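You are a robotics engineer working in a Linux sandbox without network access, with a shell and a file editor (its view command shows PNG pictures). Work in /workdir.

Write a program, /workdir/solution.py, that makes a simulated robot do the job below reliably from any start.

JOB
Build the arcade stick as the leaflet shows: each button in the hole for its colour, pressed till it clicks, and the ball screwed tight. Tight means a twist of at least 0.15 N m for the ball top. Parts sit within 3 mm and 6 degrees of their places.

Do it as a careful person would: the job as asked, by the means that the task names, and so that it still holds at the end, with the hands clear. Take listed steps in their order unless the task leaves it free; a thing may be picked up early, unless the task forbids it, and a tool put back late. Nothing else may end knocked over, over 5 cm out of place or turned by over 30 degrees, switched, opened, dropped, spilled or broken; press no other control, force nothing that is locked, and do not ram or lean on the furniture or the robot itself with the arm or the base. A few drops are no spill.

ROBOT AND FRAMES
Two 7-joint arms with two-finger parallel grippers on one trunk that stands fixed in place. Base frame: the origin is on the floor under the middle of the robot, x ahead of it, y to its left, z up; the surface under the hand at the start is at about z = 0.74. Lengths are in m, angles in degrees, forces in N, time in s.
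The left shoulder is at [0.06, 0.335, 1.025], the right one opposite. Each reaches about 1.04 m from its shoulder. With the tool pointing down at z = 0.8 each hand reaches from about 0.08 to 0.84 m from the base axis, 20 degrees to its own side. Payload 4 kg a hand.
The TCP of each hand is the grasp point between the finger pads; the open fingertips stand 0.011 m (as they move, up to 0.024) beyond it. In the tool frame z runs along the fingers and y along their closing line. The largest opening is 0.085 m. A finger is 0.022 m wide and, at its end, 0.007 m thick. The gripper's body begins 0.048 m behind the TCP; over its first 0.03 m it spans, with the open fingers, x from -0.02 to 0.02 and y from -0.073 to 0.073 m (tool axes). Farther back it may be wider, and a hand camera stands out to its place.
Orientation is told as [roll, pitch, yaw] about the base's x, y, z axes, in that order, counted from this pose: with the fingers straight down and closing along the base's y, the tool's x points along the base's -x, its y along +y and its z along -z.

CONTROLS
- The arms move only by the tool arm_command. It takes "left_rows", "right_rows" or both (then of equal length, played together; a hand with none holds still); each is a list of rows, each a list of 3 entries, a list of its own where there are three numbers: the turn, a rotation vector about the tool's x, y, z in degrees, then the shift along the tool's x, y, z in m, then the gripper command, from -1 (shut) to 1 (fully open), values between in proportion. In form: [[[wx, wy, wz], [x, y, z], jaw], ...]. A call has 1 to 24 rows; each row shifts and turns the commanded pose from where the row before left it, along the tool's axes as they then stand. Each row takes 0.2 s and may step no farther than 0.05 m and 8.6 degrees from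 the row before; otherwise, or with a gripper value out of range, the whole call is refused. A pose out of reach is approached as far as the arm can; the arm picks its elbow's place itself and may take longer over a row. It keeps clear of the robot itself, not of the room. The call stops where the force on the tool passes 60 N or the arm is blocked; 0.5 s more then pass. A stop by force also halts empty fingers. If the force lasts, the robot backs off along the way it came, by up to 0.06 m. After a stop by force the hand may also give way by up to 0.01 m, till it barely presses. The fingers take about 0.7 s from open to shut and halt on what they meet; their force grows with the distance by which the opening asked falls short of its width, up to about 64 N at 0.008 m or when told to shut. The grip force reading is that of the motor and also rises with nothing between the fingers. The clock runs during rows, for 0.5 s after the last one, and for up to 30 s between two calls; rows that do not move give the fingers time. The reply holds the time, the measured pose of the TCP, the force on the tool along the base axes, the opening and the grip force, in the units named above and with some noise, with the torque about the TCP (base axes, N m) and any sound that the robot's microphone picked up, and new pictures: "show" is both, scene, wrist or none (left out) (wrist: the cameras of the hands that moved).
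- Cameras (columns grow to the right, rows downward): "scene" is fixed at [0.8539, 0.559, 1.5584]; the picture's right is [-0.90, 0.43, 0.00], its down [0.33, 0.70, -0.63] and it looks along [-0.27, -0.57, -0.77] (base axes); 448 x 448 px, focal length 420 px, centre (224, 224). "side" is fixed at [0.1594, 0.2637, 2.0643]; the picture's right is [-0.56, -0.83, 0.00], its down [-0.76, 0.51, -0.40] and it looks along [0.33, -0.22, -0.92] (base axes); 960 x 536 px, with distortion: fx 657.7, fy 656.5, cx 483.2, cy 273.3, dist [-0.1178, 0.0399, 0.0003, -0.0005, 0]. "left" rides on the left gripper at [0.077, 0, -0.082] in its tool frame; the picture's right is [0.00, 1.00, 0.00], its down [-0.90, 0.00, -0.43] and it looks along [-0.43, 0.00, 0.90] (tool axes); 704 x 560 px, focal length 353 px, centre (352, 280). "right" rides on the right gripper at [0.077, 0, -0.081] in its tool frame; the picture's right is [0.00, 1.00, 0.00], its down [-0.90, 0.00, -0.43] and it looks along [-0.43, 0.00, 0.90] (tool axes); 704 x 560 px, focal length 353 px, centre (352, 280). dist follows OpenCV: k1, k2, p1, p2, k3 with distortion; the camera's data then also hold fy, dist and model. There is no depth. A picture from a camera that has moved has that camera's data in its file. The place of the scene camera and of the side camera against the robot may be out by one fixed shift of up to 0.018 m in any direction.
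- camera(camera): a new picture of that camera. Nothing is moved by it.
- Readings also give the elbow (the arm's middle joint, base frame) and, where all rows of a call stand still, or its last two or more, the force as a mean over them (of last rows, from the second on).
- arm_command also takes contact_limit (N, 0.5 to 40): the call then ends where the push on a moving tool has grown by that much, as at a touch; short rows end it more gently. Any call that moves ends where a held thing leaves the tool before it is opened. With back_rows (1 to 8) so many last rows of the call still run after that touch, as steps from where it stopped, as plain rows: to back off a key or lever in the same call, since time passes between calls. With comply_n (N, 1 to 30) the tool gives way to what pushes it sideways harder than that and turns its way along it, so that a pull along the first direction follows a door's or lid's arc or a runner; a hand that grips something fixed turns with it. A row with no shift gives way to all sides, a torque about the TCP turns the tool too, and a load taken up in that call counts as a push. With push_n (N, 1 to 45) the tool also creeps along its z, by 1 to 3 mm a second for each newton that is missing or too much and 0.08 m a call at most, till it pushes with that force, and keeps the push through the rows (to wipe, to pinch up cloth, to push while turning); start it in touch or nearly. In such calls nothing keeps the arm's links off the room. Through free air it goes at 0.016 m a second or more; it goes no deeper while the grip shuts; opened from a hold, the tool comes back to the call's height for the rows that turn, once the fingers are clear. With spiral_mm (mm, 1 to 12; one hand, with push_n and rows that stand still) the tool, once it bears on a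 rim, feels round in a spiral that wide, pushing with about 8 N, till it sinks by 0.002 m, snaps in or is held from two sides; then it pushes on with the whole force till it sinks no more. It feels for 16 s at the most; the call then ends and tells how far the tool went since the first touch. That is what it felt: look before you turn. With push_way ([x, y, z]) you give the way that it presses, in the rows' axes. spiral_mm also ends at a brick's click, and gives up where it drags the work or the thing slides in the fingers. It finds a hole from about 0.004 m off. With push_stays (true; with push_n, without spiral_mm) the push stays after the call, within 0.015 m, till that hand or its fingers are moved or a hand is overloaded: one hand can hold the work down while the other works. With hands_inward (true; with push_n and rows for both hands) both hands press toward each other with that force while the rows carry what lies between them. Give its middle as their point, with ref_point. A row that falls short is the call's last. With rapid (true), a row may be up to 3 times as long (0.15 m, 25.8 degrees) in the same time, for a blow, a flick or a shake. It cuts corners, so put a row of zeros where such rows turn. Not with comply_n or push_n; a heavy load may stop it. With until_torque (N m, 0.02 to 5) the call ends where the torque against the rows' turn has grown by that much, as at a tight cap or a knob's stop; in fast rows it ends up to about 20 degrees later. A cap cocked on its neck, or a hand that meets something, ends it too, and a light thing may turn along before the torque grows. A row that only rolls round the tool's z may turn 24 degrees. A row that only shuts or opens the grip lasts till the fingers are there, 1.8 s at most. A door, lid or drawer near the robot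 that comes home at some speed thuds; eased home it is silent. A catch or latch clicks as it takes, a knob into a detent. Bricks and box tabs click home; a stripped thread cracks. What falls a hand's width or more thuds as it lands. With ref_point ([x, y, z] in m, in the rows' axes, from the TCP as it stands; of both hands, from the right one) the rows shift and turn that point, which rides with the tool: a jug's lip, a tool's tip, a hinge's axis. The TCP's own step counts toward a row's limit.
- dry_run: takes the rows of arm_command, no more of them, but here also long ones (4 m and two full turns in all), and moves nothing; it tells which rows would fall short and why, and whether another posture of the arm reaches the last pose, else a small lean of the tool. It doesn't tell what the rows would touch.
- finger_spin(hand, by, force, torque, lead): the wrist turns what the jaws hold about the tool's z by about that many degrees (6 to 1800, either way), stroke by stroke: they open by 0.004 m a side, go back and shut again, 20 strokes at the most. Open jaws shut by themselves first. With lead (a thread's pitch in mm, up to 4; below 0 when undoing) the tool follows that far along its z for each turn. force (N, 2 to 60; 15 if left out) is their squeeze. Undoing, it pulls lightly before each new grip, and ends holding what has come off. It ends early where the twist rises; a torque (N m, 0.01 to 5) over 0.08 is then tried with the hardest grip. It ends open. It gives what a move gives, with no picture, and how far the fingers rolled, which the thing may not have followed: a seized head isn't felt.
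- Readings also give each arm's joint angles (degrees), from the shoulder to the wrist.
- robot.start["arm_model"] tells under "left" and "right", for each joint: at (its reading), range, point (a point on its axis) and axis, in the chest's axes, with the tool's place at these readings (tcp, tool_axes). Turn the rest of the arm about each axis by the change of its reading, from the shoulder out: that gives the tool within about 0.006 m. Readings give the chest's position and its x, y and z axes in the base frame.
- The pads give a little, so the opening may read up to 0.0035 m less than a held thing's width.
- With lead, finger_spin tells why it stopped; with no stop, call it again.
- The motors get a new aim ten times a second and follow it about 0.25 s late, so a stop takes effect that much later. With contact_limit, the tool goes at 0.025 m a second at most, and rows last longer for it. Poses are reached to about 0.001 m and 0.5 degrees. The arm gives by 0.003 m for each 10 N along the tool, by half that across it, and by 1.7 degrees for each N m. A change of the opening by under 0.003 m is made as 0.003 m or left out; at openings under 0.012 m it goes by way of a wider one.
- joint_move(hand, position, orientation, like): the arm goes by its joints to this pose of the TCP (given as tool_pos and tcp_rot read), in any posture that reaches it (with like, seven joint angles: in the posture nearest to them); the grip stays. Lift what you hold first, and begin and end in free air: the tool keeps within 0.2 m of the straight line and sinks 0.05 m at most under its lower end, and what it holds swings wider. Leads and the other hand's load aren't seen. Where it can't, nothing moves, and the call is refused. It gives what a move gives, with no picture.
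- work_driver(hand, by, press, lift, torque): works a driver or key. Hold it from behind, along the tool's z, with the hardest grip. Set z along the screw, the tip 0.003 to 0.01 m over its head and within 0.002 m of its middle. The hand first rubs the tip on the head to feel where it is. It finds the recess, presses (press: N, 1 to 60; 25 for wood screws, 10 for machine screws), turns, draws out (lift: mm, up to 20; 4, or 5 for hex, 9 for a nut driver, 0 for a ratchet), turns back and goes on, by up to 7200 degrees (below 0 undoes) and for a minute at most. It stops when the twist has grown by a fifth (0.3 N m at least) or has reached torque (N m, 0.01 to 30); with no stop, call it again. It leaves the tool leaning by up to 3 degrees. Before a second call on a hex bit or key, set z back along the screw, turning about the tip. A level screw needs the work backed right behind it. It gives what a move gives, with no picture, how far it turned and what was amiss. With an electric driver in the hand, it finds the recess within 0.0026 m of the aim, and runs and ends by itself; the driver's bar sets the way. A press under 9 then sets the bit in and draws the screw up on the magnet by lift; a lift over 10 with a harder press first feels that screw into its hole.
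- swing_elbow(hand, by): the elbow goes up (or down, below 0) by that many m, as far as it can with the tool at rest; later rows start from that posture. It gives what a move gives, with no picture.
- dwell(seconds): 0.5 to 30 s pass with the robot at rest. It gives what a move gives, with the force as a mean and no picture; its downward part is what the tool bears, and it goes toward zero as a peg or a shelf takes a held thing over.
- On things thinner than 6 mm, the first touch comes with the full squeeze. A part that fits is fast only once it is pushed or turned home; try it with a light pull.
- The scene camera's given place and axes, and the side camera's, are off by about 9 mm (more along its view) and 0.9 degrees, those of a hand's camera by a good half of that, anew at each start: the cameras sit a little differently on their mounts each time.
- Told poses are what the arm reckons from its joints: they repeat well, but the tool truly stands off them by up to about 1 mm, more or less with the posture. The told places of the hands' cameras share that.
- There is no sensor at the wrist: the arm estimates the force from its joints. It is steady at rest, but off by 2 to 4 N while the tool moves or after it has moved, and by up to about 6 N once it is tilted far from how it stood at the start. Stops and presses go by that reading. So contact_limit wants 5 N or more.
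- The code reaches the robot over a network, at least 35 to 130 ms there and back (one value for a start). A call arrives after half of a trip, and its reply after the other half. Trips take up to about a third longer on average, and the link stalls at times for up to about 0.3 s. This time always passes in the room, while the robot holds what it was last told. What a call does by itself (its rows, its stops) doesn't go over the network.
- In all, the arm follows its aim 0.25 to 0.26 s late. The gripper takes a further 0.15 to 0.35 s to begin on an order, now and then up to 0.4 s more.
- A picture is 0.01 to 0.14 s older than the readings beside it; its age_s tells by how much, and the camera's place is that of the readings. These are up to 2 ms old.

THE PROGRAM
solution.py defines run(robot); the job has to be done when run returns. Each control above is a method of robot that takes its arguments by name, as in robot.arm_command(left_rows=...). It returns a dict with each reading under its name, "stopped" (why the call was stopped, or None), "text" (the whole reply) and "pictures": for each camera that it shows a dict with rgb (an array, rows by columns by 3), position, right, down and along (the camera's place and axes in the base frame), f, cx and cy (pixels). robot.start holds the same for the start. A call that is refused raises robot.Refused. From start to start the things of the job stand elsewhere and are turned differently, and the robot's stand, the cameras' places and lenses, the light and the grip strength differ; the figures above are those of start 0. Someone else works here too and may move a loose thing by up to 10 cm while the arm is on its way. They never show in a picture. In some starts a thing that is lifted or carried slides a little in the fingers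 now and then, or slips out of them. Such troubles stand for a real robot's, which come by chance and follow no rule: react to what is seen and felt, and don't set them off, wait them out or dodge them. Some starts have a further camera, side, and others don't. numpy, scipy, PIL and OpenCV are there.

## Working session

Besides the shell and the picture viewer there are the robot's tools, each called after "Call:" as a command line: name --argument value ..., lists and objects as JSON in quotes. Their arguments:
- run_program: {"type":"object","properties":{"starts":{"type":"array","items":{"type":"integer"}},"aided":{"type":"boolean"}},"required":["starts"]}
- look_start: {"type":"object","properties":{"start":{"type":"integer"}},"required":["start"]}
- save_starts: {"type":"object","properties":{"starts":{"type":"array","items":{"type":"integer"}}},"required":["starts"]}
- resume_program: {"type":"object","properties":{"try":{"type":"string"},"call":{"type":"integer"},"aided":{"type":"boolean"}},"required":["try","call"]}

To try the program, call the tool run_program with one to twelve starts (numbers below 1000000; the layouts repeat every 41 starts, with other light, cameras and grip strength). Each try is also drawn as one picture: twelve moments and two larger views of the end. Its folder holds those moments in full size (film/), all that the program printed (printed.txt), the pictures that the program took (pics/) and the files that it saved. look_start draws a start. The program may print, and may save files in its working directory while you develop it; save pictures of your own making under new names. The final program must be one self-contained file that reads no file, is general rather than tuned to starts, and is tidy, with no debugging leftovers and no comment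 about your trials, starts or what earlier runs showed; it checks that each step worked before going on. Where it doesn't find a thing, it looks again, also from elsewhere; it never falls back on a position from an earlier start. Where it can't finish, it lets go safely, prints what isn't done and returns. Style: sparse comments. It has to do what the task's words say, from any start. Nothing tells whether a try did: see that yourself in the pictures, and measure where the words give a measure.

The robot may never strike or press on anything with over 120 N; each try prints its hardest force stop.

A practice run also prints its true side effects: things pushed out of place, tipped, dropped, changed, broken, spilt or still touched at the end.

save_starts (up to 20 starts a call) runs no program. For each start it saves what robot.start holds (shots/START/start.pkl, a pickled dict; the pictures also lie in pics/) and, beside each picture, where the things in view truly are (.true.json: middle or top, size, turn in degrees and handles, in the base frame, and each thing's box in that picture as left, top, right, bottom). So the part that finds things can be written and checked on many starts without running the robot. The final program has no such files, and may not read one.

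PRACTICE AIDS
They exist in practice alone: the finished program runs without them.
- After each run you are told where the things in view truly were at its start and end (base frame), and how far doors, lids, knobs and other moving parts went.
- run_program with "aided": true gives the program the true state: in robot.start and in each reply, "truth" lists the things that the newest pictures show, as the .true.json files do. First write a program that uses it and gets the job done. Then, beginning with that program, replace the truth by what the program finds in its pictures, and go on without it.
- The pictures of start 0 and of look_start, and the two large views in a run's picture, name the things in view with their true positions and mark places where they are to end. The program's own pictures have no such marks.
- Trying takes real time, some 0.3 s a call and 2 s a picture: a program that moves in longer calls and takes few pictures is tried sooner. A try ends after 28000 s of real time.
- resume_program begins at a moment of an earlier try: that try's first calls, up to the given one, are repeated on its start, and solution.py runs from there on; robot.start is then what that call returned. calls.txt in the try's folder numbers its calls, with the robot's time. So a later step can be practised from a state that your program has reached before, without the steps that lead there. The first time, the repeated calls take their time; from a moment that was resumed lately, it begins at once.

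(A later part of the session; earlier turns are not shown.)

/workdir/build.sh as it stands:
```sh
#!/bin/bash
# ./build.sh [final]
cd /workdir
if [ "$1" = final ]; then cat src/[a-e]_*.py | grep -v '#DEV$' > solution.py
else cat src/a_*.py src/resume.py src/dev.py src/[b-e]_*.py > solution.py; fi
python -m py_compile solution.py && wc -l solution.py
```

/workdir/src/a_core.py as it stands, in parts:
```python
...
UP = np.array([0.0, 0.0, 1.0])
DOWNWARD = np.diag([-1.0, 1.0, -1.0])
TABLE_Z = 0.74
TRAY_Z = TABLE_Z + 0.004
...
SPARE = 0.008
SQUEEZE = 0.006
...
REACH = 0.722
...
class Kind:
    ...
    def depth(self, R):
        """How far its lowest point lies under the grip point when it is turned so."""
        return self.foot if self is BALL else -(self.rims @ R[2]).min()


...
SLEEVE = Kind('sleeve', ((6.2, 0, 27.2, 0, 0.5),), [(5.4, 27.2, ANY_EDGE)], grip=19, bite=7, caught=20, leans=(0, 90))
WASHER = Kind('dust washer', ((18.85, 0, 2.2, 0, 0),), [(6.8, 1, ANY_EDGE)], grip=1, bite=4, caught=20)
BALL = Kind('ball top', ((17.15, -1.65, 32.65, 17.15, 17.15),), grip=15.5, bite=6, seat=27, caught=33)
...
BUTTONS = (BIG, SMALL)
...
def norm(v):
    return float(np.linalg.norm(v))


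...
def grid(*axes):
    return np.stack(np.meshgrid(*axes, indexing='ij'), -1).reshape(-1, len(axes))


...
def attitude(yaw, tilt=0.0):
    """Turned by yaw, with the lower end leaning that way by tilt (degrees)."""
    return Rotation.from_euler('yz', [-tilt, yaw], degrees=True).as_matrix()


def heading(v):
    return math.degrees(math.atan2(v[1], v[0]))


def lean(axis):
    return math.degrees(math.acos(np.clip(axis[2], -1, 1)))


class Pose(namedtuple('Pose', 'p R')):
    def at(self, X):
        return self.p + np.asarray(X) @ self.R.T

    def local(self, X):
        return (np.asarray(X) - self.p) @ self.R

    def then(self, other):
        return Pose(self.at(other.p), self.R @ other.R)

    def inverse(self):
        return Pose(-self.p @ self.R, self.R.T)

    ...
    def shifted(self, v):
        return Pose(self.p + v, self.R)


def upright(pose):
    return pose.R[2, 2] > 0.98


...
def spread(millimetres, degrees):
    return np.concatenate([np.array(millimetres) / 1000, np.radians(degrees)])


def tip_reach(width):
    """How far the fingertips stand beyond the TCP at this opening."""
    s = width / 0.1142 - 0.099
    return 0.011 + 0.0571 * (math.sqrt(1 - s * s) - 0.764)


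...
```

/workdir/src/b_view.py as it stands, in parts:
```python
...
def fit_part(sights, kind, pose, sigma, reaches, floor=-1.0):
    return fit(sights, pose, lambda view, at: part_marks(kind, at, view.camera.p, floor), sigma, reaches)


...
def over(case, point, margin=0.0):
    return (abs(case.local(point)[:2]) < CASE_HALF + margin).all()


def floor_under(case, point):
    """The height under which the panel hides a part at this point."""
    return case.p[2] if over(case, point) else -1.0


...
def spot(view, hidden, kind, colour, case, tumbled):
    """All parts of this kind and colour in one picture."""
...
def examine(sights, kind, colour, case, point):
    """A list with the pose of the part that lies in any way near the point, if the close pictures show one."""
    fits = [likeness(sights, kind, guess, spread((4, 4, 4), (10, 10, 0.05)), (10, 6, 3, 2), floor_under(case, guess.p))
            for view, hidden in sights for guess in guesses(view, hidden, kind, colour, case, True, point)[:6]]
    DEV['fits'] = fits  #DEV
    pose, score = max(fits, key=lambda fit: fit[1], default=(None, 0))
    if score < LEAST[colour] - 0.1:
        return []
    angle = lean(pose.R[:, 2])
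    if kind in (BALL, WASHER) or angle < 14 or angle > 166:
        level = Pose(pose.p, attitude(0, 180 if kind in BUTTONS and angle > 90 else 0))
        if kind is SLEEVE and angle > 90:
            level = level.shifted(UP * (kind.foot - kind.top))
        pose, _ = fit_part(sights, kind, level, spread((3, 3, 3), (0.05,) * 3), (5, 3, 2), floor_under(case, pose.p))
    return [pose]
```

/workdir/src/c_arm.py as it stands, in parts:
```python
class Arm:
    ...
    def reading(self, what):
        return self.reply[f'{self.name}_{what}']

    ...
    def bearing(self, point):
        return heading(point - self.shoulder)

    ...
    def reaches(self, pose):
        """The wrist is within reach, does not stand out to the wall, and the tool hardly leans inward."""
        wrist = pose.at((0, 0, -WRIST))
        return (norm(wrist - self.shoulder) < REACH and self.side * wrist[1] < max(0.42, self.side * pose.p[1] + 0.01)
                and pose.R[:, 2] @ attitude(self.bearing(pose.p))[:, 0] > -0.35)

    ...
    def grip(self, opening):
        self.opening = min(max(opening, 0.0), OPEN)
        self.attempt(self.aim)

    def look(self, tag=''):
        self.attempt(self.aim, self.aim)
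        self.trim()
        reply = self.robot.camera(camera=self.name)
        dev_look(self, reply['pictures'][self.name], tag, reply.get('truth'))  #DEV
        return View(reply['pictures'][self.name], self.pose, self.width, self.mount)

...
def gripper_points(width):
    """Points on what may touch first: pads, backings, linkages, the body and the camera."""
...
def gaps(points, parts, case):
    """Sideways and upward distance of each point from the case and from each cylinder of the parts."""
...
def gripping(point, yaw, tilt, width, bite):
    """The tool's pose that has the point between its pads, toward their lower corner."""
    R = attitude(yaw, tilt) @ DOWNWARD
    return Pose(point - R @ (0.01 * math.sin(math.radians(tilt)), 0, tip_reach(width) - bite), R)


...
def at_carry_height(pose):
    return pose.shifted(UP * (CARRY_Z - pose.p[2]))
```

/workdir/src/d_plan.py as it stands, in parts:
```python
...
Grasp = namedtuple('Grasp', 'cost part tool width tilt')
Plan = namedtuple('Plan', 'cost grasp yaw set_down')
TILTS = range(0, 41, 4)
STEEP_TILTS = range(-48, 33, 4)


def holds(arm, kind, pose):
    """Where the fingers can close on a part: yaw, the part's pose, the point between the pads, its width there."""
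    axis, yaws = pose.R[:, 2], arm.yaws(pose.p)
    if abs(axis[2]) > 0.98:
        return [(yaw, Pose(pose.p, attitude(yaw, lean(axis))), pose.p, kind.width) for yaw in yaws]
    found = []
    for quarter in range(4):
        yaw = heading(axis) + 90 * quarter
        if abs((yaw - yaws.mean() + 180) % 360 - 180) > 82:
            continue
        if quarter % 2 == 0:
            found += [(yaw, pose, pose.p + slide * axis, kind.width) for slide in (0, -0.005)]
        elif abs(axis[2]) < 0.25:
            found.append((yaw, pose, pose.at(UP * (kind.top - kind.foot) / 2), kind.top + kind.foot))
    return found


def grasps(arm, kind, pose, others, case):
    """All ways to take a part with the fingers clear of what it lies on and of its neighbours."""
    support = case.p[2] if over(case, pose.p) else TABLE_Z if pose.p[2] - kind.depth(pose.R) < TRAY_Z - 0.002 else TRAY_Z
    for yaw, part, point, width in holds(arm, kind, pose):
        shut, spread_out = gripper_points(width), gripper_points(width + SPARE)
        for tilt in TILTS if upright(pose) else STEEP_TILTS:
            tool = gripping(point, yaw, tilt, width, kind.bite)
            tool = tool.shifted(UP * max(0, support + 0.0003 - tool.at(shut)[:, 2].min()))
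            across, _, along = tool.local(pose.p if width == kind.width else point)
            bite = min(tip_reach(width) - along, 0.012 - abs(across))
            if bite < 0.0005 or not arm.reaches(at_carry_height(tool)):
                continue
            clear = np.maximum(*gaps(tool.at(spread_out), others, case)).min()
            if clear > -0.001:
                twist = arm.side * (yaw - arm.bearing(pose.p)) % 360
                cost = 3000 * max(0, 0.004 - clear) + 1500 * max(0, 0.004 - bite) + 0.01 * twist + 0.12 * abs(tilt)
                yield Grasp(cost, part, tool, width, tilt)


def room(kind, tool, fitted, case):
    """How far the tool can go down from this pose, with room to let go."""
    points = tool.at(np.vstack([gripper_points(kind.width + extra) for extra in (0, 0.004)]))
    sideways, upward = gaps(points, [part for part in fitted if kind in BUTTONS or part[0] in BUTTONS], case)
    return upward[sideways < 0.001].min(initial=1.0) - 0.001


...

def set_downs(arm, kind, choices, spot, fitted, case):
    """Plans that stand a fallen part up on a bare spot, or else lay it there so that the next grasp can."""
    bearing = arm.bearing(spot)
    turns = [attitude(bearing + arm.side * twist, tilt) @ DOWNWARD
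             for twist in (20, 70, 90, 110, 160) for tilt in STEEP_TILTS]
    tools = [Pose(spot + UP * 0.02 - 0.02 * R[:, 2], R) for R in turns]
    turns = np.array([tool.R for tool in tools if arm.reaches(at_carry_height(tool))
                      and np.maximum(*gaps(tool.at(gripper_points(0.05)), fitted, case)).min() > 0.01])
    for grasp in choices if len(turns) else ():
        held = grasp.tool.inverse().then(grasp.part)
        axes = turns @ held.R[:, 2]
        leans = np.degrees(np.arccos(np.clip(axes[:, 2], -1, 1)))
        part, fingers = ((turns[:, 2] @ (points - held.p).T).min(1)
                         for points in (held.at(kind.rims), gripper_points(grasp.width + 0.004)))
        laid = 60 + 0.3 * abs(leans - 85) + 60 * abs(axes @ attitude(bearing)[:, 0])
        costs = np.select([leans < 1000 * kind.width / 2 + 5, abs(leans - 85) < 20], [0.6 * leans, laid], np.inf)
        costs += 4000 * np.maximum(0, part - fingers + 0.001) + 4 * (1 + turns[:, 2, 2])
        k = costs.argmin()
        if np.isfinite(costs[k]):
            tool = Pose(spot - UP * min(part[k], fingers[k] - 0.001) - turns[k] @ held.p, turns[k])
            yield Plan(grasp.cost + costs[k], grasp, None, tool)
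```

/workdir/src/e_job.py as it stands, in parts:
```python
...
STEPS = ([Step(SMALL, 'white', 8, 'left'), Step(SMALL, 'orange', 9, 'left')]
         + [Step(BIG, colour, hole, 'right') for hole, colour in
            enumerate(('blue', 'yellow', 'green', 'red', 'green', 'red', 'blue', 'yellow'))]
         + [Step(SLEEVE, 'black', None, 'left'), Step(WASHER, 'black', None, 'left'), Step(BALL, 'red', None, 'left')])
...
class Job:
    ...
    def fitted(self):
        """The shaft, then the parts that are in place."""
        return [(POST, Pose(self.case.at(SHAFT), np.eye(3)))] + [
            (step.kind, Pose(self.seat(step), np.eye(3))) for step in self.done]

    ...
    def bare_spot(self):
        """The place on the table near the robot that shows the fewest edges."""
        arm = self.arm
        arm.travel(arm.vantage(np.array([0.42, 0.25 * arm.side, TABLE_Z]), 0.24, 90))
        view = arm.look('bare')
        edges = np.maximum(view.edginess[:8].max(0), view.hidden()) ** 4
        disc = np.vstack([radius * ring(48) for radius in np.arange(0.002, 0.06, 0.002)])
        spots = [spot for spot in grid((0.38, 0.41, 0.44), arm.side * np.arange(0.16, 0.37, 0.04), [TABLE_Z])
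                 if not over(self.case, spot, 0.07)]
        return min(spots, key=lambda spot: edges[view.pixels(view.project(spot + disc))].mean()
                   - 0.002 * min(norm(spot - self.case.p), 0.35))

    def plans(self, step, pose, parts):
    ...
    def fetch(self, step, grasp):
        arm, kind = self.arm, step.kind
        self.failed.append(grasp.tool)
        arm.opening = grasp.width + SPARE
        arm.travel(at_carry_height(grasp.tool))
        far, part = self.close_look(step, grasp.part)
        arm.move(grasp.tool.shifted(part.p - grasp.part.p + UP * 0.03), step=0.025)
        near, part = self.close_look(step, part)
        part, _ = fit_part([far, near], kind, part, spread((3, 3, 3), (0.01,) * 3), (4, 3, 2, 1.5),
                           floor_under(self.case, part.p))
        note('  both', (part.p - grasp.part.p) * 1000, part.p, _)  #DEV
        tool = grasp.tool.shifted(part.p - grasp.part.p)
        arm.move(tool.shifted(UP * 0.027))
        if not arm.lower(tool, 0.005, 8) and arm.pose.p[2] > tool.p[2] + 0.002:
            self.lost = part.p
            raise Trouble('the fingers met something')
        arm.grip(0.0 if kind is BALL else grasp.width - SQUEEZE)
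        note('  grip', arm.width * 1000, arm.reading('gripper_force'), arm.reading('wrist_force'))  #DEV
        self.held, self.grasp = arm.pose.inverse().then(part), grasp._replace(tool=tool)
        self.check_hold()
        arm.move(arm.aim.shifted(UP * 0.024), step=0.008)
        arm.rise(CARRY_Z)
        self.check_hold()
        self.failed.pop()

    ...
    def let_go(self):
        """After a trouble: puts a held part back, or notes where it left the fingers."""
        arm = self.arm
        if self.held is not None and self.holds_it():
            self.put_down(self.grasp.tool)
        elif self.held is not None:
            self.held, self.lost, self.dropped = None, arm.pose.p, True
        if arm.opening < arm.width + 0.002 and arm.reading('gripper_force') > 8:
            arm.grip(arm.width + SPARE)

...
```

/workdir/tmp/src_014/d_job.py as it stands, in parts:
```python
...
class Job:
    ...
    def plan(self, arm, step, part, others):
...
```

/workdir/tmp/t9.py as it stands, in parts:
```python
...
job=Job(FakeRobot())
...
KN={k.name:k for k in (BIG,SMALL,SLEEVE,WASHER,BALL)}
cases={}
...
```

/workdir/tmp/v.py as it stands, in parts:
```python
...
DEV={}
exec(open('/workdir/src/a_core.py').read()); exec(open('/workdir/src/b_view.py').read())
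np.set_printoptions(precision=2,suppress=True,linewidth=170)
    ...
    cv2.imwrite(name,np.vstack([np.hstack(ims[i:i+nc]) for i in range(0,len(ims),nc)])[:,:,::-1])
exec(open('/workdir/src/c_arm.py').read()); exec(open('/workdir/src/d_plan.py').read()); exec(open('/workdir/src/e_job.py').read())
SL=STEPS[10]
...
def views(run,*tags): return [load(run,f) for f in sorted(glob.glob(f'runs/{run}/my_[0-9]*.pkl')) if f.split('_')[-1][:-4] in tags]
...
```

```bash
cd /workdir; cat > tmp/t10.py <<'E'
exec(open('tmp/t9.py').read().split("for run,k,name")[0])
for run,k,name,colour,pose,t,bad in res:
    if (run[9:],k) not in (('3',4),('7',9),('15',7),('15',12),('3',1),('15',1)): continue
    case=views(run,'ins0')[0].case; kind=KN[name]; pose=Pose(*pose)
    step=[s for s in STEPS if s.kind is kind and s.colour==colour][0]; arm=job.arms[step.hand]
    print(run,k,name,'case-local',case.local(pose.p)*1000,'axis',pose.R[:,2]@case.R,'twist',arm.side*(heading(pose.R[:,2])-arm.bearing(pose.p))%360,'z',pose.p[2]*1000,'dist',norm((pose.p-arm.shoulder)[:2]))
    if kind not in BUTTONS: continue
    for yaw,part,point,width in holds(arm,kind,pose):
        row=[]
        for tilt in range(-48,33,8):
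            tool=gripping(point,yaw,tilt,width,kind.bite)
            row.append('%d:%s%.0f'%(tilt,'' if arm.reaches(at_carry_height(tool)) else 'R',1000*np.maximum(*gaps(tool.at(gripper_points(width+SPARE)),[],case)).min()))
        print('   tw %.0f w %.0f'%(arm.side*(yaw-arm.bearing(pose.p))%360,width*1000),*row)
E
python tmp/t10.py
```

```text
018_start3 1 dust washer case-local [ 22.83 192.46 -54.27] axis [ 0.01 -0.01  1.  ] twist 324.10737565284194 z 740.7303225078718 dist 0.5810566172256892
018_start3 4 button case-local [168.09  60.56 -38.67] axis [-0.92  0.36  0.15] twist 236.07016243961866 z 756.326887663569 dist 0.7563860914754336
   tw 146 w 26 -48:-23 -40:-20 -32:-17 -24:-15 -16:-12 -8:R-10 0:R-9 8:R-10 16:R-10 24:R-10 32:R-10
   tw 56 w 33 -48:R-6 -40:R-7 -32:R-7 -24:R-6 -16:R-5 -8:R-5 0:R-7 8:R-9 16:R-11 24:-14 32:-16
   tw 56 w 33 -48:R-2 -40:R-2 -32:R-2 -24:R-2 -16:R-1 -8:R-3 0:R-6 8:R-9 16:R-11 24:-13 32:-15
019_start7 9 button case-local [207.22 -44.79 -38.63] axis [-0.4   0.91  0.13] twist 273.0580289444541 z 756.3727886578171 dist 0.7511324832065219
   tw 93 w 33 -48:R8 -40:R8 -32:R10 -24:R8 -16:R10 -8:R14 0:R13 8:R12 16:R10 24:R3 32:R-14
   tw 93 w 33 -48:R10 -40:R8 -32:R11 -24:R10 -16:R10 -8:R14 0:R15 8:R14 16:R10 24:R3 32:R-14
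020_start15 1 dust washer case-local [ -75.93 -289.51  -50.79] axis [-0.01 -0.01  1.  ] twist 53.423847370818876 z 744.2056345120498 dist 0.5746107336117455
020_start15 7 button case-local [-54.23 128.35 -39.07] axis [-0.59  0.8   0.11] twist 61.339905410530605 z 755.9272837360679 dist 0.6686205049655912
   tw 61 w 33 -48:R-6 -40:R-6 -32:R-6 -24:R-6 -16:R-6 -8:-5 0:-7 8:-9 16:-11 24:-14 32:-17
   tw 61 w 33 -48:R-10 -40:R-10 -32:R-10 -24:R-10 -16:R-10 -8:-9 0:-8 8:-10 16:-12 24:-15 32:-17
   tw 151 w 26 -48:-13 -40:-14 -32:-14 -24:-14 -16:-14 -8:-13 0:-13 8:R-13 16:R-14 24:R-15 32:R-18
020_start15 12 ball top case-local [ -56.87 -120.8   -39.33] axis [0.02 0.1  1.  ] twist 290.3420582145653 z 755.6694631444406 dist 0.6232820569455912
```

```bash
cd /workdir; python - <<'E'
s=open('src/d_plan.py').read()
a=s.index('def holds('); b=s.index('def room(')
s=s[:a]+'''def holds(arm, kind, pose):
    """Where the fingers can close on a part: a cost for closing askew, the yaw, the part's pose,
    the point between the pads and the part's width there."""
    axis, yaws = pose.R[:, 2], arm.yaws(pose.p)
    if abs(axis[2]) > 0.98:
        return [(0, yaw, Pose(pose.p, attitude(yaw, lean(axis))), pose.p, kind.width) for yaw in yaws]
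    found = []
    for angle in range(0, 360, 10):
        yaw, period = heading(axis) + angle, 90 if abs(axis[2]) < 0.25 else 180
        askew = min(angle % period, -angle % period)
        if abs((yaw - yaws.mean() + 180) % 360 - 180) <= 90 and askew <= 40:
            closing = attitude(yaw)[:, 1]
            for point in (pose.p, pose.p - 0.005 * axis):
                span = (pose.at(kind.rims) - point) @ closing
                found.append((0.1 * askew ** 1.7, yaw, pose, point + closing * (span.min() + span.max()) / 2, np.ptp(span)))
    return found


def grasps(arm, kind, pose, others, case):
    """All ways to take a part with the fingers clear of its neighbours, at most touching what it lies on."""
    support = case.p[2] if over(case, pose.p) else min(pose.p[2] - kind.depth(pose.R), TRAY_Z)
    for askew, yaw, part, point, width in holds(arm, kind, pose):
        shut, apart = gripper_points(width), gripper_points(width + SPARE)
        for tilt in TILTS if upright(pose) else STEEP_TILTS:
            tool = gripping(point, yaw, tilt, width, kind.bite)
            tool = tool.shifted(UP * max(0, support - 0.0005 - tool.at(shut)[:, 2].min()))
            across, _, along = tool.local(pose.p)
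            bite = min(tip_reach(width) - along, 0.012 - abs(across))
            if bite < 0.0005 or not arm.reaches(at_carry_height(tool)):
                continue
            clear = np.maximum(*gaps(tool.at(apart), others, case)).min()
            if clear > -0.001:
                twist = arm.side * (yaw - arm.bearing(pose.p)) % 360
                cost = 3000 * max(0, 0.004 - clear) + 1500 * max(0, 0.004 - bite) + 0.01 * twist + 0.12 * abs(tilt)
                yield Grasp(cost + askew, part, tool, width, tilt)


'''+s[b:]
s=s.replace("for twist in (20, 70, 90, 110, 160)","for twist in range(10, 171, 20)")
s=s.replace("4 * (1 + turns[:, 2, 2])","20 * (1 + turns[:, 2, 2])")
open('src/d_plan.py','w').write(s)
s=open('src/c_arm.py').read()
s=s.replace('''        return (norm(wrist - self.shoulder) < REACH and self.side * wrist[1] < max(0.42, self.side * pose.p[1] + 0.01)
''','''        return (0.3 < norm(wrist - self.shoulder) < REACH
                and self.side * wrist[1] < max(0.44, self.side * pose.p[1] + 0.01)
''')
open('src/c_arm.py','w').write(s)
s=open('src/e_job.py').read()
s=s.replace('''        arm.grip(0.0 if kind is BALL else grasp.width - SQUEEZE)
''','''        width = arm.close_on(grasp.width, grasp.width if kind is BALL else SQUEEZE, 1 if upright(part) else 5)
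''')
s=s.replace("grasp._replace(tool=tool)","grasp._replace(tool=tool, width=width)")
s=s.replace('''                   - 0.002 * min(norm(spot - self.case.p), 0.35))''','''                   + 0.01 * abs(spot[1]))''')
s=s.replace("arm.side * np.arange(0.16, 0.37, 0.04)","arm.side * np.arange(0.1, 0.37, 0.03)")
open('src/e_job.py','w').write(s)
s=open('src/c_arm.py').read()
s=s.replace('''    def look(self''','''    def close_on(self, width, squeeze, tries):
        """Squeezes a thing of this width; one that lies askew turns and narrows. Gives the width to expect."""
        for _ in range(tries - 1):
            self.grip(width - squeeze)
            if self.width > width - 0.003:
                return width
            width = self.width
        self.grip(width - squeeze)
        return width

    def look(self''')
open('src/c_arm.py','w').write(s)
E
cat > tmp/t11.py <<'E'
exec(open('tmp/t9.py').read().split("for run,k,name")[0])
def spot_for(job):
    arm=job.arm
    return min([s for s in grid((0.38,0.41,0.44),arm.side*np.arange(0.1,0.37,0.03),[TABLE_Z]) if not over(job.case,s,0.07)],key=lambda s:abs(s[1])+0.1*abs(s[0]-0.41))
def chain_of(job,step,pose):
    out=[]; kind=step.kind
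    for i in range(5):
        P=job.plans(step,pose,[])
        if not P: return out+['NO']
        p=min(P,key=lambda p:p.cost); g=p.grasp
        if p.set_down is None: return out+['ok']
        q=p.set_down.then(g.tool.inverse()).then(g.part); a=lean(q.R[:,2])
        tw=lambda T:job.arm.side*(heading(-T.R[:,0])-job.arm.bearing(T.p))%360
        out.append('[c%.0f t%d tw%.0f w%.0f > t%.0f tw%.0f l%.0f]'%(p.cost,g.tilt,tw(g.tool),g.width*1000,-math.degrees(math.asin(p.set_down.R[2,0])),tw(p.set_down),a))
        R=np.eye(3) if a<30 else attitude(heading(q.R[:,2])+180,kind.leans[1])
        pose=Pose(np.r_[q.p[:2],TABLE_Z+kind.depth(R)],R)
    return out+['LOOP']
job.bare_spot=lambda:spot_for(job)
for run,k,name,colour,pose,t,bad in res:
    if run not in cases: cases[run]=views(run,'ins0')[0].case
    job.case=cases[run]; kind=KN[name]; pose=Pose(*pose)
    a=lean(pose.R[:,2])
    if kind in (BALL,WASHER) or a<14: pose=Pose(pose.p,np.eye(3))
    elif a>166: pose=Pose(pose.p,attitude(0,180))
    step=[s for s in STEPS if s.kind is kind and s.colour==colour][0]
    job.arm=job.arms[step.hand]; t0=time.time()
    c=chain_of(job,step,pose)
    if c==['NO']: job.arm=job.arms['left' if step.hand=='right' else 'right']; c+=chain_of(job,step,pose)
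    if c!=['ok']: print(run[9:],k,name[:6],round(a),spot_for(job)[:2],*c,'%.1fs'%(time.time()-t0))
E
python tmp/t11.py
```

```text
3 0 sleeve 90 [0.44 0.16] [c62 t4 tw84 w12 > t-0 tw90 l86] [c62 t4 tw90 w12 > t-0 tw90 l86] [c62 t4 tw90 w12 > t-0 tw90 l86] [c62 t4 tw90 w12 > t-0 tw90 l86] [c62 t4 tw90 w12 > t-0 tw90 l86] LOOP 1.3s
3 3 button 83 [ 0.41 -0.19] [c62 t0 tw130 w33 > t-0 tw90 l83] [c15 t-48 tw89 w33 > t24 tw31 l11] ok 0.6s
3 4 button 81 [ 0.41 -0.19] [c86 t16 tw36 w36 > t20 tw70 l85] [c18 t24 tw90 w33 > t-48 tw108 l11] ok 0.5s
3 6 button 132 [ 0.41 -0.19] [c69 t-8 tw116 w33 > t20 tw91 l104] [c15 t-48 tw89 w33 > t24 tw31 l11] ok 0.5s
3 7 button 84 [ 0.41 -0.19] [c68 t8 tw63 w31 > t8 tw9 l84] [c18 t24 tw91 w33 > t-48 tw88 l11] ok 0.5s
3 9 small  83 [0.44 0.16] [c13 t32 tw38 w27 > t-48 tw88 l3] ok 0.4s
3 10 small  179 [0.44 0.16] [c126 t-48 tw84 w27 > t28 tw31 l104] [c61 t0 tw30 w27 > t-0 tw90 l83] [c11 t-48 tw89 w27 > t32 tw31 l3] ok 0.8s
7 3 button 131 [ 0.41 -0.19] [c66 t24 tw84 w33 > t-20 tw88 l87] [c15 t28 tw91 w33 > t-48 tw87 l7] ok 0.5s
7 4 button 84 [ 0.41 -0.19] [c23 t-48 tw90 w34 > t24 tw31 l15] ok 0.3s
7 5 button 84 [ 0.41 -0.19] [c18 t24 tw145 w33 > t-48 tw88 l12] ok 0.4s
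7 6 button 82 [ 0.41 -0.19] [c63 t-12 tw131 w33 > t-8 tw90 l86] [c15 t28 tw91 w33 > t-48 tw87 l7] ok 0.5s
7 7 button 179 [0.41 0.19] NO NO 0.1s
7 8 button 179 [0.41 0.19] NO [c76 t28 tw80 w33 > t-48 tw87 l104] [c13 t32 tw91 w33 > t-48 tw87 l3] ok 0.7s
7 9 button 83 [ 0.41 -0.19] [c68 t12 tw13 w31 > t12 tw9 l83] [c15 t28 tw91 w33 > t-48 tw87 l7] ok 0.5s
7 10 small  83 [0.41 0.19] [c18 t20 tw59 w27 > t-48 tw108 l15] ok 0.4s
15 2 button 171 [ 0.38 -0.1 ] [c74 t-48 tw64 w33 > t32 tw92 l100] [c11 t-48 tw89 w33 > t32 tw112 l3] ok 0.6s
15 3 button 83 [ 0.38 -0.1 ] [c26 t20 tw108 w34 > t-48 tw108 l18] ok 0.3s
15 4 button 62 [ 0.38 -0.1 ] [c20 t24 tw110 w33 > t-36 tw68 l2] ok 0.3s
15 5 button 83 [ 0.38 -0.1 ] [c20 t20 tw177 w33 > t-48 tw108 l15] ok 0.4s
15 6 button 83 [ 0.38 -0.1 ] [c20 t20 tw167 w33 > t-48 tw108 l15] ok 0.4s
15 7 button 84 [ 0.38 -0.1 ] [c84 t-12 tw81 w36 > t-12 tw110 l84] [c11 t-48 tw89 w33 > t32 tw112 l3] ok 0.5s
15 9 button 82 [ 0.38 -0.1 ] [c11 t-48 tw107 w33 > t32 tw112 l2] ok 0.3s
15 10 small  84 [0.38 0.13] [c12 t-48 tw143 w27 > t32 tw72 l4] ok 0.3s
15 11 small  83 [0.38 0.13] [c20 t20 tw174 w27 > t-48 tw68 l15] ok 0.3s
```

```bash
cd /workdir; python - <<'E'
s=open('src/d_plan.py').read()
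s=s.replace("STEEP_TILTS = range(-48, 33, 4)","STEEP_TILTS = range(-56, 33, 4)")
s=s.replace('''        costs = np.select([leans < 1000 * kind.width / 2 + 5, abs(leans - 85) < 20], [0.6 * leans, laid], np.inf)
''','''        costs = np.select([leans < 500 * kind.width + 5, abs(leans - 85) < 20, leans > 170],
                          [0.8 * leans, laid, 150], np.inf)
''')
s=s.replace("20 * (1 + turns[:, 2, 2])","16 * (1 + turns[:, 2, 2])")
open('src/d_plan.py','w').write(s)
E
python tmp/t11.py | cut -c1-200
```

```text
3 0 sleeve 90 [0.44 0.16] [c62 t4 tw84 w12 > t-0 tw90 l86] [c62 t4 tw90 w12 > t-0 tw90 l86] [c62 t4 tw90 w12 > t-0 tw90 l86] [c62 t4 tw90 w12 > t-0 tw90 l86] [c62 t4 tw90 w12 > t-0 tw90 l86] LOOP 1.4s
3 3 button 83 [ 0.41 -0.19] [c62 t0 tw130 w33 > t-0 tw90 l83] [c12 t-56 tw88 w33 > t24 tw31 l3] ok 0.7s
3 4 button 81 [ 0.41 -0.19] [c53 t20 tw36 w36 > t-56 tw67 l20] ok 0.2s
3 6 button 132 [ 0.41 -0.19] [c69 t-8 tw116 w33 > t20 tw91 l104] [c12 t-56 tw88 w33 > t24 tw31 l3] ok 0.5s
3 7 button 84 [ 0.41 -0.19] [c68 t8 tw63 w31 > t8 tw9 l84] [c14 t24 tw91 w33 > t-56 tw68 l3] ok 0.5s
3 9 small  83 [0.44 0.16] [c11 t32 tw38 w27 > t-52 tw68 l1] ok 0.4s
3 10 small  179 [0.44 0.16] [c75 t-56 tw84 w27 > t20 tw92 l104] [c10 t-52 tw89 w27 > t32 tw31 l1] ok 0.6s
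7 3 button 131 [ 0.41 -0.19] [c65 t20 tw84 w33 > t-24 tw88 l87] [c12 t28 tw91 w33 > t-56 tw67 l1] ok 0.6s
7 4 button 84 [ 0.41 -0.19] [c17 t-56 tw80 w33 > t24 tw52 l4] ok 0.3s
7 5 button 84 [ 0.41 -0.19] [c14 t24 tw145 w33 > t-56 tw68 l4] ok 0.4s
7 6 button 82 [ 0.41 -0.19] [c63 t-12 tw131 w33 > t-8 tw90 l86] [c12 t28 tw91 w33 > t-56 tw67 l1] ok 0.5s
7 7 button 179 [ 0.41 -0.19] [c78 t-56 tw114 w33 > t20 tw92 l104] [c12 t-56 tw88 w33 > t24 tw31 l3] ok 0.5s
7 8 button 179 [ 0.41 -0.19] [c75 t-56 tw69 w33 > t20 tw92 l104] [c12 t-56 tw88 w33 > t24 tw31 l3] ok 0.6s
7 9 button 83 [ 0.41 -0.19] [c68 t12 tw13 w31 > t12 tw9 l83] [c12 t28 tw91 w33 > t-56 tw67 l1] ok 0.5s
7 10 small  83 [0.41 0.19] [c15 t20 tw59 w27 > t-56 tw68 l7] ok 0.4s
15 2 button 171 [ 0.38 -0.1 ] [c72 t-56 tw69 w33 > t32 tw92 l92] [c10 t-52 tw89 w33 > t32 tw112 l1] ok 0.7s
15 3 button 83 [ 0.38 -0.1 ] [c25 t20 tw108 w34 > t-56 tw108 l12] ok 0.3s
15 4 button 62 [ 0.38 -0.1 ] [c19 t4 tw110 w33 > t-56 tw108 l2] ok 0.3s
15 5 button 83 [ 0.38 -0.1 ] [c16 t20 tw177 w33 > t-56 tw108 l7] ok 0.4s
15 6 button 83 [ 0.38 -0.1 ] [c17 t20 tw167 w33 > t-56 tw108 l7] ok 0.4s
15 7 button 84 [ 0.38 -0.1 ] [c84 t-12 tw81 w36 > t-12 tw110 l84] [c10 t-52 tw89 w33 > t32 tw112 l1] ok 0.5s
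15 9 button 82 [ 0.38 -0.1 ] [c11 t-52 tw107 w33 > t28 tw112 l2] ok 0.3s
15 10 small  84 [0.38 0.13] [c10 t-52 tw143 w27 > t32 tw72 l0] ok 0.3s
15 11 small  83 [0.38 0.13] [c17 t20 tw174 w27 > t-56 tw68 l7] ok 0.3s
```

```bash
cd /workdir; cat > tmp/t12.py <<'E'
exec(open('tmp/t11.py').read().split("for run,k,name,colour")[0])
job.case=views('018_start3','ins0')[0].case; job.arm=arm=job.arms['left']; step=STEPS[10]
print(job.case.p,heading(job.case.R[:,0]))
for h in (65,245):
    R=attitude(h,90); pose=Pose(np.array([0.44,0.16,TABLE_Z+0.0062]),R)
    G=list(grasps(arm,SLEEVE,pose,job.fitted(),job.case))
    print(h,sorted({g.tilt for g in G if g.width<0.013}))
    print(chain_of(job,step,pose))
E
python tmp/t12.py
```

```text
[ 0.56 -0.03  0.8 ] -8.034635520367564
65 [-56, -52, -48, -44, -40, -36, -32, -28, -24, -20, -16, -12, -8, -4, 0, 4, 8, 12, 16, 20]
['[c62 t4 tw90 w12 > t-0 tw90 l86]', '[c62 t4 tw90 w12 > t-0 tw90 l86]', '[c62 t4 tw90 w12 > t-0 tw90 l86]', '[c62 t4 tw90 w12 > t-0 tw90 l86]', '[c62 t4 tw90 w12 > t-0 tw90 l86]', 'LOOP']
245 [-56, -52, -48, -44, -40, -36, -32, -28, -24, -20, -16, -12, -8, -4, 0, 4, 8, 12, 16, 20]
['[c12 t-56 tw88 w12 > t32 tw31 l2]', 'ok']
```

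```bash
cd /workdir; python - <<'E'
s=open('src/d_plan.py').read()
a=s.index('def set_downs(')
s=s[:a]+'''def set_downs(arm, kind, choices, spot, fitted, case, look_ahead=True):
    """Plans that stand a fallen part up on a bare spot, or else lay it there so that the next grasp can."""
    turns = [attitude(yaw, tilt) @ DOWNWARD for yaw in arm.yaws(spot)[::3] for tilt in STEEP_TILTS]
    tools = [Pose(spot + UP * 0.02 - 0.02 * R[:, 2], R) for R in turns]
    turns = np.array([tool.R for tool in tools if arm.reaches(at_carry_height(tool))
                      and np.maximum(*gaps(tool.at(gripper_points(0.05)), fitted, case)).min() > 0.01])
    headings, onward = np.arange(0, 360, 20), np.full(18, 100.0)
    for k, yaw in enumerate(headings if look_ahead else ()):
        R = attitude(yaw, -kind.leans[1])
        second = grasps(arm, kind, Pose(spot + UP * kind.depth(R), R), fitted, case, 0)
        onward[k] = min([100] + [plan.cost for plan in set_downs(arm, kind, second, spot, fitted, case, False)])
    for grasp in choices if len(turns) else ():
        held = grasp.tool.inverse().then(grasp.part)
        x, y, z = (turns @ held.R[:, 2]).T
        leans = np.degrees(np.arctan2(np.hypot(x, y), z))
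        part, fingers = ((turns[:, 2] @ (points - held.p).T).min(1)
                         for points in (held.at(kind.rims), gripper_points(grasp.width + 0.004)))
        laid = 30 + 0.3 * abs(leans - 85) + np.interp(np.degrees(np.arctan2(y, x)), headings, onward, period=360)
        costs = np.select([leans < 500 * kind.width + 5, abs(leans - 85) < 20, leans > 170],
                          [0.8 * leans, laid, 150], np.inf)
        costs += 4000 * np.maximum(0, part - fingers + 0.001) + 16 * (1 + turns[:, 2, 2])
        k = costs.argmin()
        if np.isfinite(costs[k]):
            tool = Pose(spot - UP * min(part[k], fingers[k] - 0.001) - turns[k] @ held.p, turns[k])
            yield Plan(grasp.cost + costs[k], grasp, None, tool)


'''
s=s.replace("def holds(arm, kind, pose):","def holds(arm, kind, pose, most_askew):").replace("askew <= 40","askew <= most_askew")
s=s.replace("def grasps(arm, kind, pose, others, case):","def grasps(arm, kind, pose, others, case, most_askew=40):").replace("in holds(arm, kind, pose):","in holds(arm, kind, pose, most_askew):")
open('src/d_plan.py','w').write(s)
s=open('src/b_view.py').read()
a=s.index('    angle = lean(pose.R[:, 2])')
s=s[:a]+'''    poses = [pose] + [pose.then(Pose(UP * (kind.top - kind.foot), attitude(0, 180)))] * (kind is SLEEVE)
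    pose = max(poses, key=lambda pose: pose.R[2, 2])
    if kind not in (BALL, WASHER) and abs(pose.R[2, 2]) < 0.97:
        return poses
    level = Pose(pose.p, attitude(0, 180 if kind in BUTTONS and pose.R[2, 2] < 0 else 0))
    return [fit_part(sights, kind, level, spread((3, 3, 3), (0.05,) * 3), (5, 3, 2), floor_under(case, pose.p))[0]]


'''
s=s.replace('"""A list with the pose of the part that lies in any way near the point, if the close pictures show one."""','"""The poses that fit a part lying in any way near the point: none, one, or two where its ends are alike."""')
open('src/b_view.py','w').write(s)
E
python tmp/t12.py; python tmp/t11.py | cut -c1-200
```

```text
[ 0.56 -0.03  0.8 ] -8.034635520367564
65 [-56, -52, -48, -44, -40, -36, -32, -28, -24, -20, -16, -12, -8, -4, 0, 4, 8, 12, 16, 20]
['[c47 t-8 tw179 w27 > t-0 tw21 l90]', '[c12 t-56 tw109 w12 > t32 tw36 l2]', 'ok']
245 [-56, -52, -48, -44, -40, -36, -32, -28, -24, -20, -16, -12, -8, -4, 0, 4, 8, 12, 16, 20]
['[c12 t-56 tw88 w12 > t32 tw36 l2]', 'ok']
3 0 sleeve 90 [0.44 0.16] [c47 t-8 tw173 w27 > t-0 tw21 l90] [c12 t-56 tw109 w12 > t32 tw36 l2] ok 3.2s
3 3 button 83 [ 0.41 -0.19] [c42 t0 tw40 w29 > t-0 tw139 l83] [c12 t28 tw51 w33 > t-56 tw77 l1] ok 3.0s
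3 4 button 81 [ 0.41 -0.19] [c53 t20 tw36 w36 > t-56 tw77 l20] ok 1.4s
3 6 button 132 [ 0.41 -0.19] [c51 t-8 tw116 w33 > t24 tw81 l100] [c12 t-56 tw78 w33 > t24 tw82 l3] ok 2.9s
3 7 button 84 [ 0.41 -0.19] [c43 t0 tw52 w29 > t-8 tw171 l84] [c12 t-56 tw79 w33 > t24 tw82 l3] ok 2.9s
3 9 small  83 [0.44 0.16] [c11 t32 tw38 w27 > t-52 tw123 l1] ok 1.7s
3 10 small  179 [0.44 0.16] [c54 t-56 tw84 w27 > t24 tw82 l100] [c10 t-52 tw79 w27 > t32 tw36 l1] ok 3.2s
7 3 button 131 [ 0.41 -0.19] [c47 t20 tw84 w33 > t-24 tw49 l87] [c11 t32 tw51 w33 > t-52 tw92 l1] ok 2.9s
7 4 button 84 [ 0.41 -0.19] [c17 t-56 tw80 w33 > t24 tw82 l4] ok 1.5s
7 5 button 84 [ 0.41 -0.19] [c14 t24 tw145 w33 > t-56 tw77 l4] ok 1.6s
7 6 button 82 [ 0.41 -0.19] [c44 t-12 tw131 w33 > t-8 tw50 l86] [c11 t32 tw51 w33 > t-52 tw92 l1] ok 2.9s
7 7 button 179 [ 0.41 -0.19] [c60 t-56 tw114 w33 > t24 tw82 l100] [c12 t-56 tw78 w33 > t24 tw82 l3] ok 2.8s
7 8 button 179 [ 0.41 -0.19] [c56 t-56 tw69 w33 > t24 tw82 l100] [c12 t-56 tw78 w33 > t24 tw82 l3] ok 2.9s
7 9 button 83 [ 0.41 -0.19] [c45 t-12 tw183 w30 > t-0 tw139 l83] [c11 t32 tw52 w33 > t-52 tw77 l1] ok 2.8s
7 10 small  83 [0.41 0.19] [c15 t20 tw59 w27 > t-56 tw77 l7] ok 1.5s
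15 2 button 171 [ 0.38 -0.1 ] [c53 t-56 tw69 w33 > t32 tw82 l92] [c10 t-52 tw79 w33 > t32 tw127 l1] ok 3.1s
15 3 button 83 [ 0.38 -0.1 ] [c25 t20 tw108 w34 > t-56 tw92 l12] ok 1.5s
15 4 button 62 [ 0.38 -0.1 ] [c19 t4 tw110 w33 > t-56 tw123 l2] ok 1.6s
15 5 button 83 [ 0.38 -0.1 ] [c16 t20 tw177 w33 > t-56 tw93 l7] ok 1.8s
15 6 button 83 [ 0.38 -0.1 ] [c17 t20 tw167 w33 > t-56 tw123 l7] ok 1.7s
15 7 button 84 [ 0.38 -0.1 ] [c64 t-12 tw81 w36 > t-12 tw110 l84] [c10 t-52 tw89 w33 > t32 tw127 l1] ok 3.3s
15 9 button 82 [ 0.38 -0.1 ] [c11 t-52 tw107 w33 > t28 tw82 l2] ok 1.7s
15 10 small  84 [0.38 0.13] [c10 t-52 tw143 w27 > t32 tw67 l0] ok 1.6s
15 11 small  83 [0.38 0.13] [c17 t20 tw174 w27 > t-56 tw77 l7] ok 1.6s
```

```bash
cd /workdir; python - <<'E'
s=open('src/e_job.py').read()
s=s.replace("if arm.opening < arm.width + 0.002 and arm.reading('gripper_force') > 8:","if arm.width > arm.opening + 0.002:")
open('src/e_job.py','w').write(s)
s=open('src/d_plan.py').read()
s=s.replace('''                found.append((0.1 * askew ** 1.7, yaw, pose, point + closing * (span.min() + span.max()) / 2, np.ptp(span)))
''','''                cost = 0.1 * askew ** 1.7 + 6 * abs(closing @ axis)
                found.append((cost, yaw, pose, point + closing * (span.min() + span.max()) / 2, np.ptp(span)))
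''').replace("a cost for closing askew,","a cost for closing askew or on its ends,")
open('src/d_plan.py','w').write(s)
E
./build.sh
```

```text
1337 solution.py
```

Call:
run_program --starts '[18,10,13,15]'

```text
start 18: the program ran to its end; ended at 886 s after 654 calls; force stops 0; side effects: none; picture: runs/021_start18/film.png
truly, at the start (base frame, m): arcade stick middle [0.638, 0.067, 0.785], turned 162.0 degrees; shaft sleeve middle [0.695, 0.405, 0.757], turned 90.0 degrees; dust washer middle [0.695, 0.345, 0.757], turned 90.0 degrees; arcade button middle [0.698, -0.314, 0.758], turned -17.0 degrees; arcade button middle [0.6, -0.175, 0.758], turned 90.0 degrees; arcade button middle [0.73, -0.175, 0.758], turned 90.0 degrees; arcade button middle [0.6, -0.24, 0.758], turned 90.0 degrees; arcade button middle [0.6, -0.305, 0.758], turned 90.0 degrees; arcade button middle [0.665, -0.24, 0.758], turned 90.0 degrees; arcade button middle [0.665, -0.175, 0.758], turned 90.0 degrees; arcade button middle [0.721, -0.249, 0.758], turned -5.0 degrees; small arcade button middle [0.615, 0.408, 0.758], turned 90.0 degrees; small arcade button middle [0.712, 0.267, 0.758], turned 83.0 degrees; ball top middle [0.622, 0.265, 0.761], turned -180.0 degrees; bottom letter boxes door middle [0.597, -0.556, 1.07], turned to 0.0 degrees (shut 0.0, open 105.0); network plug middle [0.616, -0.388, 0.746], turned 90.0 degrees
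truly, at the end (base frame, m): arcade stick middle [0.638, 0.066, 0.785], turned 161.0 degrees; shaft sleeve middle [0.726, 0.05, 0.808], turned 64.0 degrees; dust washer middle [0.726, 0.051, 0.796], turned 66.0 degrees; arcade button middle [0.641, 0.061, 0.791], turned 16.0 degrees; arcade button middle [0.555, 0.123, 0.791], turned 112.0 degrees; arcade button middle [0.657, 0.097, 0.791], turned 114.0 degrees; arcade button middle [0.539, 0.087, 0.791], turned 106.0 degrees; arcade button middle [0.571, 0.07, 0.791], turned 125.0 degrees; arcade button middle [0.621, 0.094, 0.791], turned 76.0 degrees; arcade button middle [0.587, 0.105, 0.791], turned 117.0 degrees; arcade button middle [0.605, 0.058, 0.791], turned 24.0 degrees; small arcade button middle [0.726, -0.042, 0.791], turned 53.0 degrees; small arcade button middle [0.689, -0.029, 0.791], turned 58.0 degrees; ball top middle [0.725, 0.049, 0.838], turned 134.0 degrees; bottom letter boxes door middle [0.597, -0.556, 1.07], turned to 0.0 degrees (shut 0.0, open 105.0); network plug middle [0.616, -0.388, 0.746], turned 90.0 degrees
truly, parts that move: bottom letter boxes door turns from 0 (shut) to 105 (open) degrees: 0 at the start, 0 to 0 on the way, 0 at the end
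The red ball top: it did not go in.

start 10: the program ran to its end; ended at 889 s after 731 calls; force stops 0; side effects: none; picture: runs/021_start10/film.png
truly, at the start (base frame, m): arcade stick middle [0.636, 0.088, 0.785], turned 6.0 degrees; shaft sleeve middle [0.709, 0.401, 0.757], turned 85.0 degrees; dust washer middle [0.704, 0.341, 0.757], turned 85.0 degrees; arcade button middle [0.664, -0.326, 0.758], turned 65.0 degrees; arcade button middle [0.6, -0.175, 0.758], turned 90.0 degrees; arcade button middle [0.735, -0.224, 0.758], turned 44.0 degrees; arcade button middle [0.6, -0.24, 0.758], turned 90.0 degrees; arcade button middle [0.6, -0.305, 0.758], turned 90.0 degrees; arcade button middle [0.665, -0.24, 0.758], turned 90.0 degrees; arcade button middle [0.691, -0.154, 0.758], turned -114.0 degrees; arcade button middle [0.741, -0.299, 0.758], turned 65.0 degrees; small arcade button middle [0.629, 0.411, 0.758], turned 85.0 degrees; small arcade button middle [0.625, 0.355, 0.758], turned 85.0 degrees; ball top middle [0.701, 0.272, 0.76], turned 52.0 degrees; bottom letter boxes door middle [0.597, -0.556, 1.07], turned to 0.0 degrees (shut 0.0, open 105.0); button tray middle [0.665, -0.24, 0.744], turned -90.0 degrees
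truly, at the end (base frame, m): arcade stick middle [0.636, 0.088, 0.785], turned 6.0 degrees; shaft sleeve middle [0.549, 0.066, 0.808], turned 59.0 degrees; dust washer middle [0.556, 0.072, 0.813], turned 172.0 degrees; arcade button middle [0.631, 0.091, 0.791], turned 101.0 degrees; arcade button middle [0.735, 0.072, 0.791], turned 96.0 degrees; arcade button middle [0.631, 0.052, 0.791], turned 58.0 degrees; arcade button middle [0.663, 0.07, 0.791], turned 103.0 degrees; arcade button middle [0.698, 0.113, 0.791], turned 121.0 degrees; arcade button middle [0.735, 0.111, 0.791], turned 113.0 degrees; arcade button middle [0.699, 0.074, 0.791], turned -109.0 degrees; arcade button middle [0.662, 0.109, 0.791], turned 98.0 degrees; small arcade button middle [0.51, 0.148, 0.791], turned 52.0 degrees; small arcade button middle [0.55, 0.153, 0.791], turned 62.0 degrees; ball top middle [0.701, 0.272, 0.76], turned 52.0 degrees; bottom letter boxes door middle [0.597, -0.556, 1.07], turned to 0.0 degrees (shut 0.0, open 105.0); network plug middle [0.616, -0.388, 0.746], turned 90.0 degrees
truly, parts that move: bottom letter boxes door turns from 0 (shut) to 105 (open) degrees: 0 at the start, 0 to 0 on the way, 0 at the end
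The black dust washer: it is not between the fingers.
The black dust washer: it was not found within reach.
The black dust washer: it was not found within reach.
The black dust washer: it was not found within reach.
The black dust washer: it was not found within reach.
The black dust washer: it was not found within reach.
The black dust washer: it was not found within reach.
Not done: the black dust washer.
Not done: the red ball top.

start 13: the program ran to its end; ended at 790 s after 624 calls; force stops 0; side effects: none; picture: runs/021_start13/film.png
truly, at the start (base frame, m): arcade stick middle [0.651, 0.043, 0.785], turned 165.0 degrees; shaft sleeve middle [0.706, 0.408, 0.757], turned 90.0 degrees; dust washer middle [0.706, 0.348, 0.757], turned 90.0 degrees; arcade button middle [0.741, -0.313, 0.758], turned 176.0 degrees; arcade button middle [0.66, -0.293, 0.758], turned -54.0 degrees; arcade button middle [0.717, -0.17, 0.758], turned 0.0 degrees; arcade button middle [0.6, -0.24, 0.758], turned 90.0 degrees; arcade button middle [0.6, -0.305, 0.758], turned 90.0 degrees; arcade button middle [0.665, -0.24, 0.758], turned 90.0 degrees; arcade button middle [0.665, -0.175, 0.758], turned 90.0 degrees; arcade button middle [0.735, -0.254, 0.758], turned -126.0 degrees; small arcade button middle [0.626, 0.411, 0.758], turned 90.0 degrees; small arcade button middle [0.626, 0.355, 0.758], turned 90.0 degrees; ball top middle [0.678, 0.284, 0.76], turned 176.0 degrees; button tray middle [0.665, -0.24, 0.744], turned -90.0 degrees; network plug middle [0.616, -0.388, 0.746], turned 90.0 degrees
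truly, at the end (base frame, m): arcade stick middle [0.651, 0.044, 0.785], turned 166.0 degrees; shaft sleeve middle [0.739, 0.034, 0.808], turned 59.0 degrees; dust washer middle [0.739, 0.035, 0.796], turned 69.0 degrees; arcade button middle [0.597, 0.08, 0.791], turned -151.0 degrees; arcade button middle [0.564, 0.094, 0.791], turned -18.0 degrees; arcade button middle [0.668, 0.076, 0.791], turned 22.0 degrees; arcade button middle [0.55, 0.058, 0.791], turned 113.0 degrees; arcade button middle [0.584, 0.043, 0.791], turned 116.0 degrees; arcade button middle [0.632, 0.071, 0.791], turned 106.0 degrees; arcade button middle [0.654, 0.039, 0.791], turned 109.0 degrees; arcade button middle [0.619, 0.034, 0.791], turned -94.0 degrees; small arcade button middle [0.747, -0.057, 0.791], turned 55.0 degrees; small arcade button middle [0.709, -0.047, 0.791], turned 56.0 degrees; ball top middle [0.74, 0.034, 0.838], turned 134.0 degrees; bottom letter boxes door middle [0.597, -0.556, 1.07], turned to 0.0 degrees (shut 0.0, open 105.0); network plug middle [0.616, -0.388, 0.746], turned 90.0 degrees
truly, parts that move: bottom letter boxes door turns from 0 (shut) to 105 (open) degrees: 0 at the start, 0 to 0 on the way, 0 at the end
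The blue button in hole 1: it is no longer where it was.

start 15: the program ran to its end; ended at 1074 s after 762 calls; force stops 0; side effects: none; picture: runs/021_start15/film.png
truly, at the start (base frame, m): arcade stick middle [0.615, -0.004, 0.785], turned -169.0 degrees; shaft sleeve middle [0.675, 0.35, 0.757], turned 83.0 degrees; dust washer middle [0.669, 0.291, 0.757], turned 83.0 degrees; arcade button middle [0.609, -0.337, 0.758], turned 142.0 degrees; arcade button middle [0.55, -0.225, 0.758], turned 90.0 degrees; arcade button middle [0.68, -0.225, 0.758], turned 90.0 degrees; arcade button middle [0.55, -0.29, 0.758], turned 90.0 degrees; arcade button middle [0.55, -0.355, 0.758], turned 90.0 degrees; arcade button middle [0.699, -0.301, 0.758], turned 164.0 degrees; arcade button middle [0.615, -0.225, 0.758], turned 90.0 degrees; arcade button middle [0.701, -0.374, 0.758], turned -169.0 degrees; small arcade button middle [0.596, 0.363, 0.758], turned 83.0 degrees; small arcade button middle [0.613, 0.301, 0.758], turned -109.0 degrees; ball top middle [0.586, 0.251, 0.76], turned -112.0 degrees; bottom letter boxes door middle [0.547, -0.606, 1.07], turned to 0.0 degrees (shut 0.0, open 105.0); network plug middle [0.566, -0.438, 0.746], turned 90.0 degrees
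truly, at the end (base frame, m): arcade stick middle [0.615, -0.004, 0.785], turned -169.0 degrees; shaft sleeve middle [0.699, 0.025, 0.808], turned 64.0 degrees; dust washer middle [0.698, 0.025, 0.796], turned 66.0 degrees; arcade button middle [0.62, -0.007, 0.791], turned 173.0 degrees; arcade button middle [0.591, -0.027, 0.791], turned 108.0 degrees; arcade button middle [0.616, 0.032, 0.791], turned 109.0 degrees; arcade button middle [0.587, 0.012, 0.791], turned 108.0 degrees; arcade button middle [0.555, -0.034, 0.791], turned 126.0 degrees; arcade button middle [0.519, -0.035, 0.791], turned -165.0 degrees; arcade button middle [0.552, 0.005, 0.791], turned 109.0 degrees; arcade button middle [0.515, 0.004, 0.791], turned -139.0 degrees; small arcade button middle [0.746, -0.053, 0.791], turned 147.0 degrees; small arcade button middle [0.706, -0.061, 0.791], turned -140.0 degrees; ball top middle [0.699, 0.025, 0.838], turned -150.0 degrees; bottom letter boxes door middle [0.547, -0.606, 1.07], turned to 0.0 degrees (shut 0.0, open 105.0); network plug middle [0.566, -0.438, 0.746], turned 90.0 degrees
truly, parts that move: bottom letter boxes door turns from 0 (shut) to 105 (open) degrees: 0 at the start, 0 to 0 on the way, 0 at the end
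The white small button in hole 9: the left arm was stopped: stopped in row 9 (left hand): the held thing left the tool; the commanded pose is now the measured one.
```

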